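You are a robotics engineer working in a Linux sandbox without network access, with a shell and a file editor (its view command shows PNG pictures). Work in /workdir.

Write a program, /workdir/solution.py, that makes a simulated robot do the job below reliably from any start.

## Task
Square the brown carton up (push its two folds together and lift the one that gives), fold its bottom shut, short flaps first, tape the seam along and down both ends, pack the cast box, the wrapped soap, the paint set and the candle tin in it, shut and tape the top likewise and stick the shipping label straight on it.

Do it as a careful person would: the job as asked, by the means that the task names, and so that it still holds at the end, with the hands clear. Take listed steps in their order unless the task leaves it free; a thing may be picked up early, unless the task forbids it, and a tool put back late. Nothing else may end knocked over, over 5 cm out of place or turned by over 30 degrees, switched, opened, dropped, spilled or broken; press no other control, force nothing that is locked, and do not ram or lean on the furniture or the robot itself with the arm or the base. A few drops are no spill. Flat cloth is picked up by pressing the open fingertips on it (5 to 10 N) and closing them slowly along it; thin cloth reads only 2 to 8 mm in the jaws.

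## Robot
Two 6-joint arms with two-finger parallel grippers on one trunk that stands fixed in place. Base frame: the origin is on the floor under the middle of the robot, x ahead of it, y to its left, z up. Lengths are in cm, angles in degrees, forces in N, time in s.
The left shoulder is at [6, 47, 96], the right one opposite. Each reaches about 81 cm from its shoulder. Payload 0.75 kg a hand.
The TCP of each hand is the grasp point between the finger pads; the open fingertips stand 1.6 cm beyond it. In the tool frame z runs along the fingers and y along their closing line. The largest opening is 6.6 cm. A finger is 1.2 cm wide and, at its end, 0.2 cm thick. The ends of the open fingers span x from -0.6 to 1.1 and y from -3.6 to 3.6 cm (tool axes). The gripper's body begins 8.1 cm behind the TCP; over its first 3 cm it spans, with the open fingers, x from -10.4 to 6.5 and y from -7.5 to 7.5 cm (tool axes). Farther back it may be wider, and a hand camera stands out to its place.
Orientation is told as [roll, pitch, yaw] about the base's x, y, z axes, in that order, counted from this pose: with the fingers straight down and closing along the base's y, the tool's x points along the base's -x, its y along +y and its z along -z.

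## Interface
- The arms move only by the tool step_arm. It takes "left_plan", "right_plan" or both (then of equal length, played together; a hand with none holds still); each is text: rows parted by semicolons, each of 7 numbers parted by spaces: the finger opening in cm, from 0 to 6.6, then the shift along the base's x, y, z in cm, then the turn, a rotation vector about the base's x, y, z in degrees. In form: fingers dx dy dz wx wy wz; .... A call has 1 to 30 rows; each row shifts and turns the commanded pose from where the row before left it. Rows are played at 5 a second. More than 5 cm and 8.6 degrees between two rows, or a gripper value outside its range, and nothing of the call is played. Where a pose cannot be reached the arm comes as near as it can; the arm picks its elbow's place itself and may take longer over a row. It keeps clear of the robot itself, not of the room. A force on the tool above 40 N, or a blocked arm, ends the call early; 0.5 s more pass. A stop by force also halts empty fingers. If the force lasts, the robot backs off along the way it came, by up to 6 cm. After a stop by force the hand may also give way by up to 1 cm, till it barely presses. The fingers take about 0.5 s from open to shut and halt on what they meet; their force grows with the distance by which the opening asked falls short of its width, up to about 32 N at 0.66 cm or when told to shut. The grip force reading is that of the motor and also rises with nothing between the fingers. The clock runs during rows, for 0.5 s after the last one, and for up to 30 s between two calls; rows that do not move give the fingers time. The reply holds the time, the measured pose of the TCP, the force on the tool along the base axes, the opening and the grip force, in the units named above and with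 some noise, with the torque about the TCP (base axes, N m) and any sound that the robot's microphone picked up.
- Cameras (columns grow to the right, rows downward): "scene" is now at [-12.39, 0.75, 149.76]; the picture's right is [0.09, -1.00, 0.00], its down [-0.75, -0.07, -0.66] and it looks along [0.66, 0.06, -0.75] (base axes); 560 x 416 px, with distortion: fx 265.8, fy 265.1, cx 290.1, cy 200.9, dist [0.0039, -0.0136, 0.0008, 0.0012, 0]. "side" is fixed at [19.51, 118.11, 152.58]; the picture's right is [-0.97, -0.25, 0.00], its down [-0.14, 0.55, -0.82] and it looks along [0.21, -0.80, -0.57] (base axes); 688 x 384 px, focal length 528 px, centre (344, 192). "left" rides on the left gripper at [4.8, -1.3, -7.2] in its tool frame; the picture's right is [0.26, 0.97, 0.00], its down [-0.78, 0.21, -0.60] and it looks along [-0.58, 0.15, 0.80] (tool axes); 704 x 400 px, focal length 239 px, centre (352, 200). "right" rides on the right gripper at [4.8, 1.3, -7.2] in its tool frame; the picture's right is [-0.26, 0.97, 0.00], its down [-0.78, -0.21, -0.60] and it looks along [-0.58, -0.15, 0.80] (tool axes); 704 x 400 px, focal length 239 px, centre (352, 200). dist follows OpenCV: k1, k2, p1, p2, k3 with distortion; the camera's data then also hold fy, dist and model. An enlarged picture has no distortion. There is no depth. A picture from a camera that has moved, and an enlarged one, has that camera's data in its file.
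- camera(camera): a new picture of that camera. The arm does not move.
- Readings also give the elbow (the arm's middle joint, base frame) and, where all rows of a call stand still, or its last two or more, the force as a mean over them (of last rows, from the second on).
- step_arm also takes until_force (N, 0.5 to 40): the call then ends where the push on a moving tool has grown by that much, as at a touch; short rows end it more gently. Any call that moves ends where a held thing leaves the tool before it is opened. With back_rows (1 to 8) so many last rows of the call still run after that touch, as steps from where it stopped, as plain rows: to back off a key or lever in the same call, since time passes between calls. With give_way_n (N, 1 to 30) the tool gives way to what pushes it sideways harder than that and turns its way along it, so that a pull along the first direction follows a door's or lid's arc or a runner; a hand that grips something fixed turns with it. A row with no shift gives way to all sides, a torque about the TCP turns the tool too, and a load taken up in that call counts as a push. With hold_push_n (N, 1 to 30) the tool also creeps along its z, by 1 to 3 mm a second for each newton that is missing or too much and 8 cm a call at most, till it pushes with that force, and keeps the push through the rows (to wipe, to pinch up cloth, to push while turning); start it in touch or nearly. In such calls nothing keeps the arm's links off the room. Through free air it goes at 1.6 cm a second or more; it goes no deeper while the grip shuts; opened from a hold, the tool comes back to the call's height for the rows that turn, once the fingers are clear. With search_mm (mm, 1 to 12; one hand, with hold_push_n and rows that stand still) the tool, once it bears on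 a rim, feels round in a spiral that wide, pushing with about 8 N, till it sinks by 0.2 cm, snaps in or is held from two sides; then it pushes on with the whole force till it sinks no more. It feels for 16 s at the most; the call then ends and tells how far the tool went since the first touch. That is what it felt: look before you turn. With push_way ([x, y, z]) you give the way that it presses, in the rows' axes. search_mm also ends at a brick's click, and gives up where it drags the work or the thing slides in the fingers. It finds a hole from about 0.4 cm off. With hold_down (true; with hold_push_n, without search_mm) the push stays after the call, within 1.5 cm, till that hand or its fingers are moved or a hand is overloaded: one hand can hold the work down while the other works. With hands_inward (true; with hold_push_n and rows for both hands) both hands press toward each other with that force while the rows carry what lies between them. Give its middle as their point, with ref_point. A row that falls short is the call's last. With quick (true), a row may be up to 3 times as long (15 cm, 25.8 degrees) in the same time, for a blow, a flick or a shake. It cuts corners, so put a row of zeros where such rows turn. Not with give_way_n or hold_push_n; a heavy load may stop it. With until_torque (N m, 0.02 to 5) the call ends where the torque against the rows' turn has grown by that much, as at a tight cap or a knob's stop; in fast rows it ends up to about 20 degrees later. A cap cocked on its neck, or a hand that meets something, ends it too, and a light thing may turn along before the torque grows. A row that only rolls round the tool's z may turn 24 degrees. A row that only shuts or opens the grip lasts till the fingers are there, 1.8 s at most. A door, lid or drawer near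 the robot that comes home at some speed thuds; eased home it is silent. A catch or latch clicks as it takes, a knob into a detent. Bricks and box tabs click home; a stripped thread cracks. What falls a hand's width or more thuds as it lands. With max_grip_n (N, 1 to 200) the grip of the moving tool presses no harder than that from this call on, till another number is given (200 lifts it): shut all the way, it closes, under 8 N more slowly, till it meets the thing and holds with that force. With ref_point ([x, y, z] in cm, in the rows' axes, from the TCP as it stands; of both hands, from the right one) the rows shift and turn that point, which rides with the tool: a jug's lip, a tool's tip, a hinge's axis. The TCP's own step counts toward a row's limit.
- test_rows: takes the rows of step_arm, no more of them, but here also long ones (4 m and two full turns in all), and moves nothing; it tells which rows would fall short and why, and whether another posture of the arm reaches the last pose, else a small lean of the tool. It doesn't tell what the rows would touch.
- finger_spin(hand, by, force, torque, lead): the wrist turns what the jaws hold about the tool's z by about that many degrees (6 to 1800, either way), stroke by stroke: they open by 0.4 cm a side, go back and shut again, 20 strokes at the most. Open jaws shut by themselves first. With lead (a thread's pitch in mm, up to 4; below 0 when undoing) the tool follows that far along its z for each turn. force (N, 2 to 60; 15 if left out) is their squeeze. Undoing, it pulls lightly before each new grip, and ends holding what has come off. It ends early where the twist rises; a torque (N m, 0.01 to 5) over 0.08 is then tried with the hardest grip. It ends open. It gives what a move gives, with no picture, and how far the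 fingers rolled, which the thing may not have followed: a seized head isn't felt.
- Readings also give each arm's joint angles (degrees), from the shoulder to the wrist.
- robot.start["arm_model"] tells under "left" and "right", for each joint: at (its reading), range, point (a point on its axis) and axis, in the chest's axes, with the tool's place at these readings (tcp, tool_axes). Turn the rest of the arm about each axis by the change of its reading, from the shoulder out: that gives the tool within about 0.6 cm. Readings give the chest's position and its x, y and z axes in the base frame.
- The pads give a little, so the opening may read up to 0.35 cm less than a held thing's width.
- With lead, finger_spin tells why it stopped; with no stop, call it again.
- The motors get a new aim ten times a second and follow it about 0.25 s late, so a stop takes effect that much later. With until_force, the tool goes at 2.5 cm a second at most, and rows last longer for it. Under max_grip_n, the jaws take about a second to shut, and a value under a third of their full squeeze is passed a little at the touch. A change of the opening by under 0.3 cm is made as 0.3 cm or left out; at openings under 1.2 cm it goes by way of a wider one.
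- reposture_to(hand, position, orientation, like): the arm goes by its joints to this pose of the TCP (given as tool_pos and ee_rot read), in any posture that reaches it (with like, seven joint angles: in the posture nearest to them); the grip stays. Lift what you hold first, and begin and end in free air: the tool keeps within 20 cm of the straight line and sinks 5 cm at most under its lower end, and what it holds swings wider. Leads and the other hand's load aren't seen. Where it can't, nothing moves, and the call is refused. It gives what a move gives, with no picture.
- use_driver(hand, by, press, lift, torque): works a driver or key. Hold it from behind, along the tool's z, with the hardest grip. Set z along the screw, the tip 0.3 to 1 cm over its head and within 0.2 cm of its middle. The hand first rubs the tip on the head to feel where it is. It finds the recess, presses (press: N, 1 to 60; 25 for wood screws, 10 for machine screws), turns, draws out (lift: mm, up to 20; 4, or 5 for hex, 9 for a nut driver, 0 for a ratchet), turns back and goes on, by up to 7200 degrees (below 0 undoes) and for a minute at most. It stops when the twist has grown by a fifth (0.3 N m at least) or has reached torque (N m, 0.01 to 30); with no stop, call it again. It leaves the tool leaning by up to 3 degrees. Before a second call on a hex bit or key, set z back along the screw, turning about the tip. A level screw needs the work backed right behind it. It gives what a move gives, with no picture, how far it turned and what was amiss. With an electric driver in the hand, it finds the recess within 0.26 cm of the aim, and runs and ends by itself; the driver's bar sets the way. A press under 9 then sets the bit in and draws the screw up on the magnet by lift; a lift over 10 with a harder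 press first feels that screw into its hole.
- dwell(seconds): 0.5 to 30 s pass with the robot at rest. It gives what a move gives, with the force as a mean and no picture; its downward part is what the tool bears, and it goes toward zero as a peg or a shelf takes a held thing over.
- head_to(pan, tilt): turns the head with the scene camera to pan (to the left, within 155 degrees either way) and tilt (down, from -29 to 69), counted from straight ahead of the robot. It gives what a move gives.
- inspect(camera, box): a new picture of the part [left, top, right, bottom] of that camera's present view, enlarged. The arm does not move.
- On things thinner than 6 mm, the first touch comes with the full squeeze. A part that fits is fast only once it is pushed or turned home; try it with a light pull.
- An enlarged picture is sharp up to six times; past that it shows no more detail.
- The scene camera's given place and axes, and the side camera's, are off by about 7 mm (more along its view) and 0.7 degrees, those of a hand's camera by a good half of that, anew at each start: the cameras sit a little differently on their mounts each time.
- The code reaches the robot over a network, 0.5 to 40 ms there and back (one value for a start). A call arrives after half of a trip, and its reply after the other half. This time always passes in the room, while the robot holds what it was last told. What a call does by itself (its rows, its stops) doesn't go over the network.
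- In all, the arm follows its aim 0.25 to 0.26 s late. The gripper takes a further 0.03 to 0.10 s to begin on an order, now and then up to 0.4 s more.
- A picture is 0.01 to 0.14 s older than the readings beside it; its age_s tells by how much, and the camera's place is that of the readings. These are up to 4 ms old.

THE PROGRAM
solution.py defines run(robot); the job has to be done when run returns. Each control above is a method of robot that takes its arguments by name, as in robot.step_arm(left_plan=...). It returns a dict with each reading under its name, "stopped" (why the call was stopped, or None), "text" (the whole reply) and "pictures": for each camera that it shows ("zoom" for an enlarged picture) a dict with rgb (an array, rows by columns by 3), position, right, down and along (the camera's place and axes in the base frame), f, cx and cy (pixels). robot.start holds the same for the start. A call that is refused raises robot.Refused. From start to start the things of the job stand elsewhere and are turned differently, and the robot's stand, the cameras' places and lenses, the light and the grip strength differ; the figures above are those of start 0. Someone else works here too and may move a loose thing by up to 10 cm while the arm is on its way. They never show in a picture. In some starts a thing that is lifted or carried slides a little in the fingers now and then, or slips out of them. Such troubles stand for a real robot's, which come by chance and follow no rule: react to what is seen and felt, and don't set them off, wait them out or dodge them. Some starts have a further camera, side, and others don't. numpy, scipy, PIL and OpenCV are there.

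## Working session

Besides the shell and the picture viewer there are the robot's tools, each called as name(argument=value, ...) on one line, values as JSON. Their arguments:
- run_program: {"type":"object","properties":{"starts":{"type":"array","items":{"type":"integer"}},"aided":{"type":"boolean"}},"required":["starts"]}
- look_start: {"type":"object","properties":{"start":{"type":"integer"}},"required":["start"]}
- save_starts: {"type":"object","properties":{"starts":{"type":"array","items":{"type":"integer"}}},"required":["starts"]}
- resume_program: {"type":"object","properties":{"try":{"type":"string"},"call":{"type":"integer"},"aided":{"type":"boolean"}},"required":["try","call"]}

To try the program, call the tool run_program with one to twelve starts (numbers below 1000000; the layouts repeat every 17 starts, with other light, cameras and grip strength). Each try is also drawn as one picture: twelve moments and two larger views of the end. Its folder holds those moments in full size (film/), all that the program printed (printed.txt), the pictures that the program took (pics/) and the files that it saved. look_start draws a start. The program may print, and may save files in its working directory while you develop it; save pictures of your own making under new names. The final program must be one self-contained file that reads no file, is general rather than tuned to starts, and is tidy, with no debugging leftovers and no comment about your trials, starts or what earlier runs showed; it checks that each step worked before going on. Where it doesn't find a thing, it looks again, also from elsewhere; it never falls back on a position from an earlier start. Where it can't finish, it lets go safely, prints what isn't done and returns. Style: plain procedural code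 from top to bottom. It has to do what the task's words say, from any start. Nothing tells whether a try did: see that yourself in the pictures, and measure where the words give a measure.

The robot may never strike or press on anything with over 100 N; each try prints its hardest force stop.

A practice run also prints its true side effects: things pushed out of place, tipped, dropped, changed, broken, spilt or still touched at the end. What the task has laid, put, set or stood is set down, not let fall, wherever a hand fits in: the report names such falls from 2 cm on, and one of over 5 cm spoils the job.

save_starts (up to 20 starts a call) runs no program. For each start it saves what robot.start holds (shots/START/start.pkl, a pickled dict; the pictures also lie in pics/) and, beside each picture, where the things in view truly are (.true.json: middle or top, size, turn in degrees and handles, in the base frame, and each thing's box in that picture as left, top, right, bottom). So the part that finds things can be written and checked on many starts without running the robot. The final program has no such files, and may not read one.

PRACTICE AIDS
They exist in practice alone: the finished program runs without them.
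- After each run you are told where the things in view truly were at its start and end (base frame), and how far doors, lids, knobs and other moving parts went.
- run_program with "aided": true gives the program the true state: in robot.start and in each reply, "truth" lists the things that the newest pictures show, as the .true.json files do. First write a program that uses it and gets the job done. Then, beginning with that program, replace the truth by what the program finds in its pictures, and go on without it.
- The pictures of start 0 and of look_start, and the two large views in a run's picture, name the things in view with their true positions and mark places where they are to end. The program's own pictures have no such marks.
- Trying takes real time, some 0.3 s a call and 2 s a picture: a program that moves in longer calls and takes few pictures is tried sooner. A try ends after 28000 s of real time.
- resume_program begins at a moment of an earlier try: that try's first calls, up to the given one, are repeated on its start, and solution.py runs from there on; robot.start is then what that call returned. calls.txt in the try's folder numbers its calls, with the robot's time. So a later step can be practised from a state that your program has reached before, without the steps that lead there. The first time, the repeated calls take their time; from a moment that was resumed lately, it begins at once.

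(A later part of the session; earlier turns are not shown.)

```bash
cd /workdir; for s in 207 213 220; do echo "-- $s"; ./lgs 084_start$s 4 4 | grep -E "true \(|SNAG|tape \[" | grep -vE "saw|^ *[0-9]* !|\(16,8|\(-11,2.8|\(3.5|\(13.9" | sed -E 's/ +/ /g; s/ true / /; s/-est \([^)]*\) //' | cut -c1-120 | head -13; done
```

```text
-- 207
136 pre (-14.2,-0.6,-5.5) dR (7,1,0) T0.04 C (0.5,0.2,0.3) 
137 (-10,-2.6,-8) (-12.8,0.4,-4.3) dR (0,-0,4) T0.80 C (0.5,0.2,0.3) r
140 (-4,-0.4,8) (-4.7,0.0,1.1) dR (-1,-2,1) T0.09 C (0.6,0.2,0.3) srrr
147 (10.6,-0.4,10) (9.0,-1.1,1.1) dR (-2,-5,1) T0.25 C (0.5,0.0,0.4) rr
153 near (13.7,-0.4,-1.4) dR (-1,-5,0) T-0.52 C (0.5,-0.1,0.4) 
154 (10.6,-3.6,71) (12.5,0.3,-5.1) dR (1,-9,-3) T-0.61 C (1.1,-0.6,1.4) rr
167 tape [0.69 0.66 0.66 0.64 0.62 0.58 0.57 0.57 0.55 0.52 0.5 ] [0.15 0.11 0.08 0.07 0.06]
188 pre (-14.1,-0.6,-5.3) dR (5,-0,1) T0.10 C (0.6,-0.0,-0.4) s
189 (-10,-2.6,-8) (-12.9,0.2,-4.3) dR (-2,-1,6) T0.72 C (0.6,-0.0,-0.4) 
194 pre (-14.5,-0.5,-5.5) dR (-3,-1,1) T0.04 C (0.6,-0.0,-0.4) 
195 (-9.1,-2.6,-8) (-12.7,-0.2,-4.4) dR (-4,-1,7) T0.73 C (0.6,-0.0,-0.4) 
200 pre (-14.7,-2.4,-5.9) dR (7,1,2) T0.06 C (0.6,-0.0,-0.4) 
201 (-8.8,-2.6,-8) (-12.7,-1.9,-4.6) dR (4,1,7) T0.88 C (0.5,-0.0,-0.4) r
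-- 213
115 pre (-14.2,-1.0,-5.3) dR (-2,-2,2) T0.10 C (0.4,0.0,-0.3) 
116 (-10,-2.6,-8) (-12.9,-0.2,-4.3) dR (-5,-2,6) T0.82 C (0.4,0.0,-0.3) 
121 pre (-14.3,-0.5,-5.4) dR (-6,-3,5) T0.10 C (0.4,0.0,-0.3) 
122 (-9.1,-2.6,-8) (-12.8,0.5,-3.9) dR (-10,-3,7) T1.48 C (0.3,-0.1,-0.3) r
125 (-4,-0.4,8) (-3.8,0.3,1.1) dR (-10,-6,4) T-0.10 C (0.3,-0.1,-0.3) rrr
132 (10.6,-0.4,10) (10.6,-0.1,1.1) dR (-7,-12,3) T-0.05 C (0.1,0.0,-0.5) rr
138 near (13.8,1.3,-2.8) dR (-6,-13,-1) T-0.45 C (0.1,-0.1,-0.5) 
139 (10.6,-3.6,71) (12.7,3.1,-6.7) dR (-2,-21,-5) T-0.57 C (0.1,-0.1,-0.5) 
152 tape [0.76 0.74 0.72 0.71 0.69 0.67 0.65 0.63 0.6 0.57 0.53] [-0. -0. -0. -0. -0.01]
173 pre (-14.4,-1.1,-5.1) dR (-4,-4,4) T0.09 C (0.3,-0.1,-0.3) s
174 (-10,-2.6,-8) (-12.8,0.2,-3.8) dR (-13,-5,4) T0.83 C (-0.3,0.2,-1.3) r
177 (-4,-0.4,8) (-4.6,-0.1,1.1) dR (-11,-5,4) T-0.13 C (-0.3,0.2,-1.3) rrr
182 (10.6,-0.4,10) (10.3,-0.9,1.1) dR (-10,-5,3) T0.03 C (0.2,0.0,-0.7) rr
-- 220
146 pre (-13.8,-0.7,-5.1) dR (-5,-2,-0) T0.07 C (0.8,-0.1,-0.2) 
147 (-10,-2.6,-8) (-12.6,-0.8,-3.3) dR (-5,-2,5) T0.70 C (0.8,-0.1,-0.2) 
152 pre (-14.3,-1.2,-5.5) dR (0,-2,2) T0.13 C (0.8,-0.1,-0.2) 
153 (-9.1,-2.6,-8) (-12.6,-0.3,-4.1) dR (-3,-2,6) T1.01 C (0.8,-0.1,-0.2) r
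156 (-4,-0.4,8) (-5.2,0.3,1.1) dR (-9,-6,4) T0.01 C (0.8,-0.1,-0.2) rr
163 (10.6,-0.4,10) (10.3,-0.2,1.0) dR (-9,-11,3) T-0.02 C (0.8,-0.2,-0.2) r
169 near (14.3,0.8,-3.2) dR (-5,-12,-2) T-0.48 C (0.8,-0.3,-0.2) 
170 (10.6,-3.6,71) (12.8,2.9,-7.1) dR (4,-21,-6) T-0.37 C (0.8,-0.3,-0.2) 
183 tape [0.74 0.73 0.73 0.71 0.7 0.68 0.67 0.65 0.62 0.6 0.56] [-0. -0.01 -0. 0. -0. ]
203 pre (-14.5,1.0,-5.4) dR (-11,-3,-0) T0.07 C (0.9,-0.2,-0.2) s
204 (-10,-2.6,-8) (-12.6,-0.1,-3.9) dR (-2,-1,4) T0.59 C (0.9,-0.2,-0.2) 
209 pre (-14.1,0.7,-5.3) dR (-6,-3,1) T0.14 C (0.9,-0.2,-0.2) 
210 (-9.1,-2.6,-8) (-12.9,0.2,-4.0) dR (-4,-2,7) T0.75 C (0.2,0.0,-1.2) 
```

```bash
cd /workdir && wc -l dev/src/*.py
```

```text
  343 dev/src/10_base.py
   53 dev/src/20_camera.py
   84 dev/src/30_cal.py
  322 dev/src/40_see.py
   55 dev/src/50_plan.py
  236 dev/src/60_square.py
  231 dev/src/70_flaps.py
  215 dev/src/80_tape.py
  245 dev/src/85_pack.py
   83 dev/src/90_label.py
   46 dev/src/99.py
 1913 total
```

```bash
cd /workdir && cat dev/src/00*.py dev/src/10_base.py 2>/dev/null
```

```text
"""Squares, closes, tapes, packs and labels a carton with two arms and the head camera."""
from itertools import islice
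from types import SimpleNamespace

import cv2
import numpy as np
from scipy.optimize import least_squares
from scipy.spatial.transform import Rotation

HANDS = ("left", "right")
SIDE = {"left": 1, "right": -1}
UP = np.array([0.0, 0.0, 1.0])
TABLE = 74.0
OPEN = 6.6

S = SimpleNamespace()  # all that the program has been told or has found out


class Trouble(Exception):
    """A step that cannot be finished."""


class Snag(Trouble):
    """The tape gun has caught on something."""


# ---------------------------------------------------------------- geometry
def turn(vector):
    return Rotation.from_rotvec(np.radians(vector)).as_matrix()


def turn_of(R):
    return np.degrees(Rotation.from_matrix(R).as_rotvec())


def cos_sin(angle):
    return np.cos(np.radians(angle)), np.sin(np.radians(angle))


def rx(angle):
    c, s = cos_sin(angle)
    return np.array([[1, 0, 0], [0, c, -s], [0, s, c]])


def ry(angle):
    c, s = cos_sin(angle)
    return np.array([[c, 0, s], [0, 1, 0], [-s, 0, c]])


def rz(angle):
    c, s = cos_sin(angle)
    return np.array([[c, -s, 0], [s, c, 0], [0, 0, 1]])


def wrap(angle, period=360):
    return (angle + period / 2) % period - period / 2


def spot(place, u, v, z):
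    """The point at height z, u along and v across a place (x, y, heading)."""
    return np.array([place[0], place[1], 0]) + rz(place[2]) @ (u, v, z)


def lean(heading, dip, roll=0):
    """Hand axes: fingers toward a heading, dip degrees under level; at roll 0 the hand camera is below."""
    return rz(heading) @ ry(dip + 90) @ rz(roll)


def shifted(pose, by):
    return pose[0] + np.asarray(by, float), pose[1]


def raised(poses, cm):
    return {h: shifted(pose, cm * UP) for h, pose in poses.items()}


def backed(pose, cm):
    return shifted(pose, -cm * pose[1][:, 2])


# ---------------------------------------------------------------- the arms (a pose is fingertip, hand axes)
SHOULDER = {"left": np.array([6.0, 47, 96]), "right": np.array([6.0, -47, 96])}
UPPER_ARM, FOREARM = np.array([5.955, 0, 30.0]), 30.0
TCP_TO_TIP = np.array([0.25, 0, 1.6])
WRIST_TO_TIP = TCP_TO_TIP + (0, 0, 19.98)
LOWEST = np.array([-175, -104, 0, -175, 10, -175])
HIGHEST = np.array([175, 70, 166, 175, 126, 175])
PLAY = np.array([0.2, 0.82, 0.5, 0, 0, 0])  # how far each joint trails its aim
PARKED = {h: (np.array([27, 56 * SIDE[h], 104.0]), lean(0, 90)) for h in HANDS}


def forward(h, q):
    s = -SIDE[h]
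    R = rz(s * q[0]) @ ry(q[1])
    elbow = SHOULDER[h] + R @ UPPER_ARM
    R = R @ ry(q[2])
    wrist = elbow + R[:, 2] * FOREARM
    R = R @ rz(s * q[3]) @ ry(q[4]) @ rz(s * q[5])
    return wrist + R @ WRIST_TO_TIP, R


def inverse(h, pose):
    """Joint angles for a pose; one that is too far gives the stretched arm."""
    s, upper = -SIDE[h], np.linalg.norm(UPPER_ARM)
    w = pose[0] - pose[1] @ WRIST_TO_TIP - SHOULDER[h]
    bend = np.arccos(np.clip((w @ w - upper**2 - FOREARM**2) / (2 * upper * FOREARM), -1, 1))
    slant = np.arctan2(UPPER_ARM[0], UPPER_ARM[2])
    rise = np.arctan2(np.hypot(w[0], w[1]), w[2]) - np.arctan2(FOREARM * np.sin(bend), upper + FOREARM * np.cos(bend))
    q1, q2, q3 = np.degrees([np.arctan2(w[1], w[0]), rise - slant, bend + slant])
    M = (rz(q1) @ ry(q2 + q3)).T @ pose[1]
    q4, q5, q6 = np.degrees([np.arctan2(M[1, 2], M[0, 2]), np.arccos(np.clip(M[2, 2], -1, 1)),
                             np.arctan2(M[2, 1], -M[2, 0])])
    return np.array([s * q1, q2, q3, s * q4, q5, s * q6])


def reach(h, pose):
    """Degrees that the joint nearest to its end has left in a pose; a cm that is left to stretch counts as four."""
    q = inverse(h, pose) - S.zero[h]
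    stretch = np.linalg.norm(pose[0] - pose[1] @ WRIST_TO_TIP - SHOULDER[h])
    return min((q - LOWEST).min(), (HIGHEST - q).min(), 4 * (60.1 - stretch))


def read_joints(h):
    roll, pitch, yaw = S.reply[h + "_ee_rot"]
    R = rz(yaw) @ ry(pitch) @ rx(roll) @ ry(180)
    return inverse(h, (np.array(S.reply[h + "_tool_pos"]) + R @ TCP_TO_TIP, R))


def where(h):
    return forward(h, read_joints(h) + S.zero[h])


def opening(h):
    return S.reply[h + "_width"]


def behind(h):
    """From the commanded fingertip to the true one."""
    return where(h)[0] - S.goal[h][0]


def ask(control, **arguments):
    reply = getattr(S.robot, control)(**arguments)
    if "left_tool_pos" in reply:
        S.reply = {name: value for name, value in reply.items() if name != "pictures"}
    S.heard += "".join(line for line in reply["text"].splitlines() if line.startswith("heard"))
    return reply


def anchor(h):
    """Count the next rows from where the hand has come to rest."""
    S.goal[h] = where(h)
    S.aim[h] = forward(h, read_joints(h) + S.lag[h])


def rows_for(h, path):
    rows, q = [], inverse(h, S.goal[h])
    for pose in path:
        before, q = q, inverse(h, pose)
        S.lag[h] = np.clip(S.lag[h] + np.clip(8 * (q - before), -PLAY, PLAY), -PLAY, PLAY)
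        (p0, R0), (p1, R1) = S.aim[h], forward(h, q - S.zero[h] + S.lag[h])
        step = (p1 - R1 @ TCP_TO_TIP) - (p0 - R0 @ TCP_TO_TIP)
        rows.append(" ".join("%.3f" % v for v in (S.width[h], *step, *turn_of(R1 @ R0.T))))
        S.goal[h], S.aim[h] = pose, (p1, R1)
    return "; ".join(rows)


def play(paths, **options):
    """Play one pose a row for each hand; tells whether all rows ran."""
    count = max(len(path) for path in paths.values())
    paths = {h: path + [path[-1]] * (count - len(path)) for h, path in paths.items()}
    for part in np.array_split(np.arange(count), -(-count // 30)):
        plans = {h + "_plan": rows_for(h, [paths[h][i] for i in part]) for h in paths}
        reply = ask("step_arm", **plans, **options)
        if reply["stopped"] or "out of reach" in reply["text"]:
            for h in paths:
                S.lag[h] = np.zeros(6)
                anchor(h)
            return False
    return True


def press(left=None, right=None, cm=0.8, degrees=5, **options):
    """Straight lines through poses, counted from the last command, so that a push is kept."""
    stops = {h: [v] if isinstance(v, tuple) else v for h, v in zip(HANDS, (left, right)) if v is not None}
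    last, paths = {h: S.goal[h] for h in stops}, {h: [] for h in stops}
    for i in range(max(len(v) for v in stops.values())):
        ahead = {h: v[min(i, len(v) - 1)] for h, v in stops.items()}
        legs = {h: (ahead[h][0] - last[h][0], turn_of(ahead[h][1] @ last[h][1].T)) for h in stops}
        count = int(max(max(np.linalg.norm(d) / cm, np.linalg.norm(w) / degrees) for d, w in legs.values()) + 0.99)
        for h, (d, w) in legs.items():
            paths[h] += [(last[h][0] + d * t, turn(w * t) @ last[h][1]) for t in np.linspace(0, 1, max(count, 1) + 1)[1:]]
        last = ahead
    return play(paths, **options)


def move(left=None, right=None, cm=2.5, **options):
    """Straight lines through free air."""
    for h, stops in zip(HANDS, (left, right)):
        if stops is not None:
            anchor(h)
    return press(left, right, cm=cm, degrees=6, **options)


def arrive(**poses):
    """Move to poses and correct what is left."""
    for _ in range(3):
        move(**poses, cm=1.5)
        if max(np.linalg.norm(where(h)[0] - pose[0]) for h, pose in poses.items()) < 0.45:
            return True
    return False


def lift(cm, *hands):
    return press(**{h: shifted(S.goal[h], cm * UP) for h in hands}, cm=2)


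def back_off(ways):
    return move(**{h: shifted(where(h), way) for h, way in ways.items()})


def jaws(force=200, **widths):
    S.width.update(widths)
    return play({h: [S.goal[h]] * 2 for h in widths}, max_grip_n=force)


def per_hand(steps):
    """A list of {hand: pose} as {hand: list of poses}."""
    return {h: [step[h] for step in steps] for h in steps[0]}


# ---------------------------------------------------------------- keeping clear
def grid(xs, ys, zs):
    return np.array([(x, y, z) for x in xs for y in ys for z in zs], float)


HAND_BODY = np.vstack([grid((-2, 2), (-7.5, -4, 0, 4, 7.5), (-8.6, -11)), grid((4, 6.5), (-2, 2), (-9.7, -13)),
                       grid((-6.5, -9, -11.5), (-2.2, 2.2), (-11, -15)), grid((-3, 3), (-3, 3), (-16, -21, -25))])
ROOM = {"table": ((40, 0, 0), 200, 200, TABLE), "deck": ((-12.5, 0, 0), 30, 62, 83.0),
        "mast": ((-22, 0, 0), 5, 5, 150.0)}  # each a block: place, half length, half width, top


def hand_points(pose, width, load=()):
    fingers = [(x * (0.4 + 0.33 * d), y * (width / 2 + 0.2 + 0.3 * d), -d)
               for d in (0, 2.5, 5, 7.5) for x in (-1, 1) for y in (-1, 1)]
    return pose[0] + np.vstack([fingers, HAND_BODY, *load]) @ pose[1].T


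def clearance(points, blocks):
    gaps = [99.0]
    for place, half_length, half_width, top in blocks:
        local = np.abs((points - spot(place, 0, 0, 0)) @ rz(place[2]))
        gaps.append(np.max([local[:, 0] - half_length, local[:, 1] - half_width, points[:, 2] - top], axis=0).min())
    return min(gaps)


def apart(a, b):
    return np.linalg.norm(a[:, None] - b[None], axis=2).min()


def joint_path(h, poses):
    path = []
    for a, b in zip(poses, poses[1:]):
        qa, qb = inverse(h, a), inverse(h, b)
        fine = [forward(h, qa + (qb - qa) * t) for t in np.linspace(0, 1, 13)]
        size = max(max(np.linalg.norm(p[0] - o[0]) / 3.6, np.linalg.norm(turn_of(p[1] @ o[1].T)) / 7)
                   for o, p in zip(fine, fine[1:]))
        count = int(max(12 * size, np.abs(qb - qa).max() / 9)) + 1
        path += [forward(h, qa + (qb - qa) * t) for t in np.linspace(0, 1, count + 1)[1:]]
    return path


def route(h, goal, others):
    """The first of some ways to a pose that keeps clear of all things and of the other hand's points."""
    def room(pose):
        points = hand_points(pose, max(S.width[h], opening(h)), S.load[h])
        return min(clearance(points, S.blocks.values()), apart(points, others) - 2.5)

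    start, best = where(h), (-99, None)
    enough = min(2.5, room(start) - 0.3, room(goal) - 0.3)
    out = np.array([-0.4, SIDE[h], 0.6])
    detours = [(0 * UP, 0 * UP)] + [(a * d, b * d) for d in (5 * UP, 10 * UP, 8 * out, 16 * UP, 15 * out)
                                    for a, b in ((1, 0), (0, 1), (1, 1))]
    for middle in ([], [PARKED[h]]):
        for first, last in detours:
            poses = [start] + [shifted(start, first)] * bool(first.any()) + middle
            poses += [shifted(goal, last)] * bool(last.any()) + [goal]
            if all(reach(h, pose) > 8 for pose in poses[1:-1]):
                path = joint_path(h, poses)
                gap = min(room(pose) for pose in path)
                if gap >= enough:
                    return path
                best = max(best, (gap, path), key=lambda pair: pair[0])
    if best[0] < min(0, enough - 1):
        raise Trouble("the %s hand finds no free way" % h)
    return best[1]


def travel(**goals):
    """Bring the hands to poses by free ways, together where they cannot meet."""
    def points(h, pose):
        return hand_points(pose, S.width[h], S.load[h])

    paths = {}
    for h, other in (HANDS, HANDS[::-1]):
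        if h in goals:
            anchor(h)
            paths[h] = route(h, goals[h], points(other, goals.get(other) or where(other)))
    turns = [paths]
    if len(paths) == 2:
        count = max(len(path) for path in paths.values())
        both = {h: path + [path[-1]] * (count - len(path)) for h, path in paths.items()}
        if min(apart(points("left", a), points("right", b)) for a, b in zip(*both.values())) < 4:
            turns = [{"right": route("right", PARKED["right"], points("left", where("left")))},
                     {"left": paths["left"]}, {"right": joint_path("right", [PARKED["right"], goals["right"]])}]
    for part in turns:
        if not play(part):
            return False
    return True


def clear_of_trunk(h, pose):
    """Ask whether the arm would come down to a pose that is near the robot's trunk."""
    kept, path = (S.goal[h], S.aim[h], S.lag[h]), joint_path(h, [where(h), shifted(pose, (6, 0, 22))])
    rows = rows_for(h, path[::-4][::-1] + [shifted(pose, (-0.3, 0, -0.1))])
    S.goal[h], S.aim[h], S.lag[h] = kept
    return "robot's body" not in ask("test_rows", **{h + "_plan": rows})["text"]


def park(*hands):
    return travel(**{h: PARKED[h] for h in hands or HANDS if h not in S.busy})


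def put_back(h):
    """Set what a hand holds down where it was taken."""
    hold, height = S.taken_from[h]
    travel(**{h: shifted(hold, height * UP)})
    press(**{h: hold}, cm=1.6)
    jaws(**{h: OPEN})
    S.load[h] = []
    move(**{h: shifted(hold, 9 * UP)})
```

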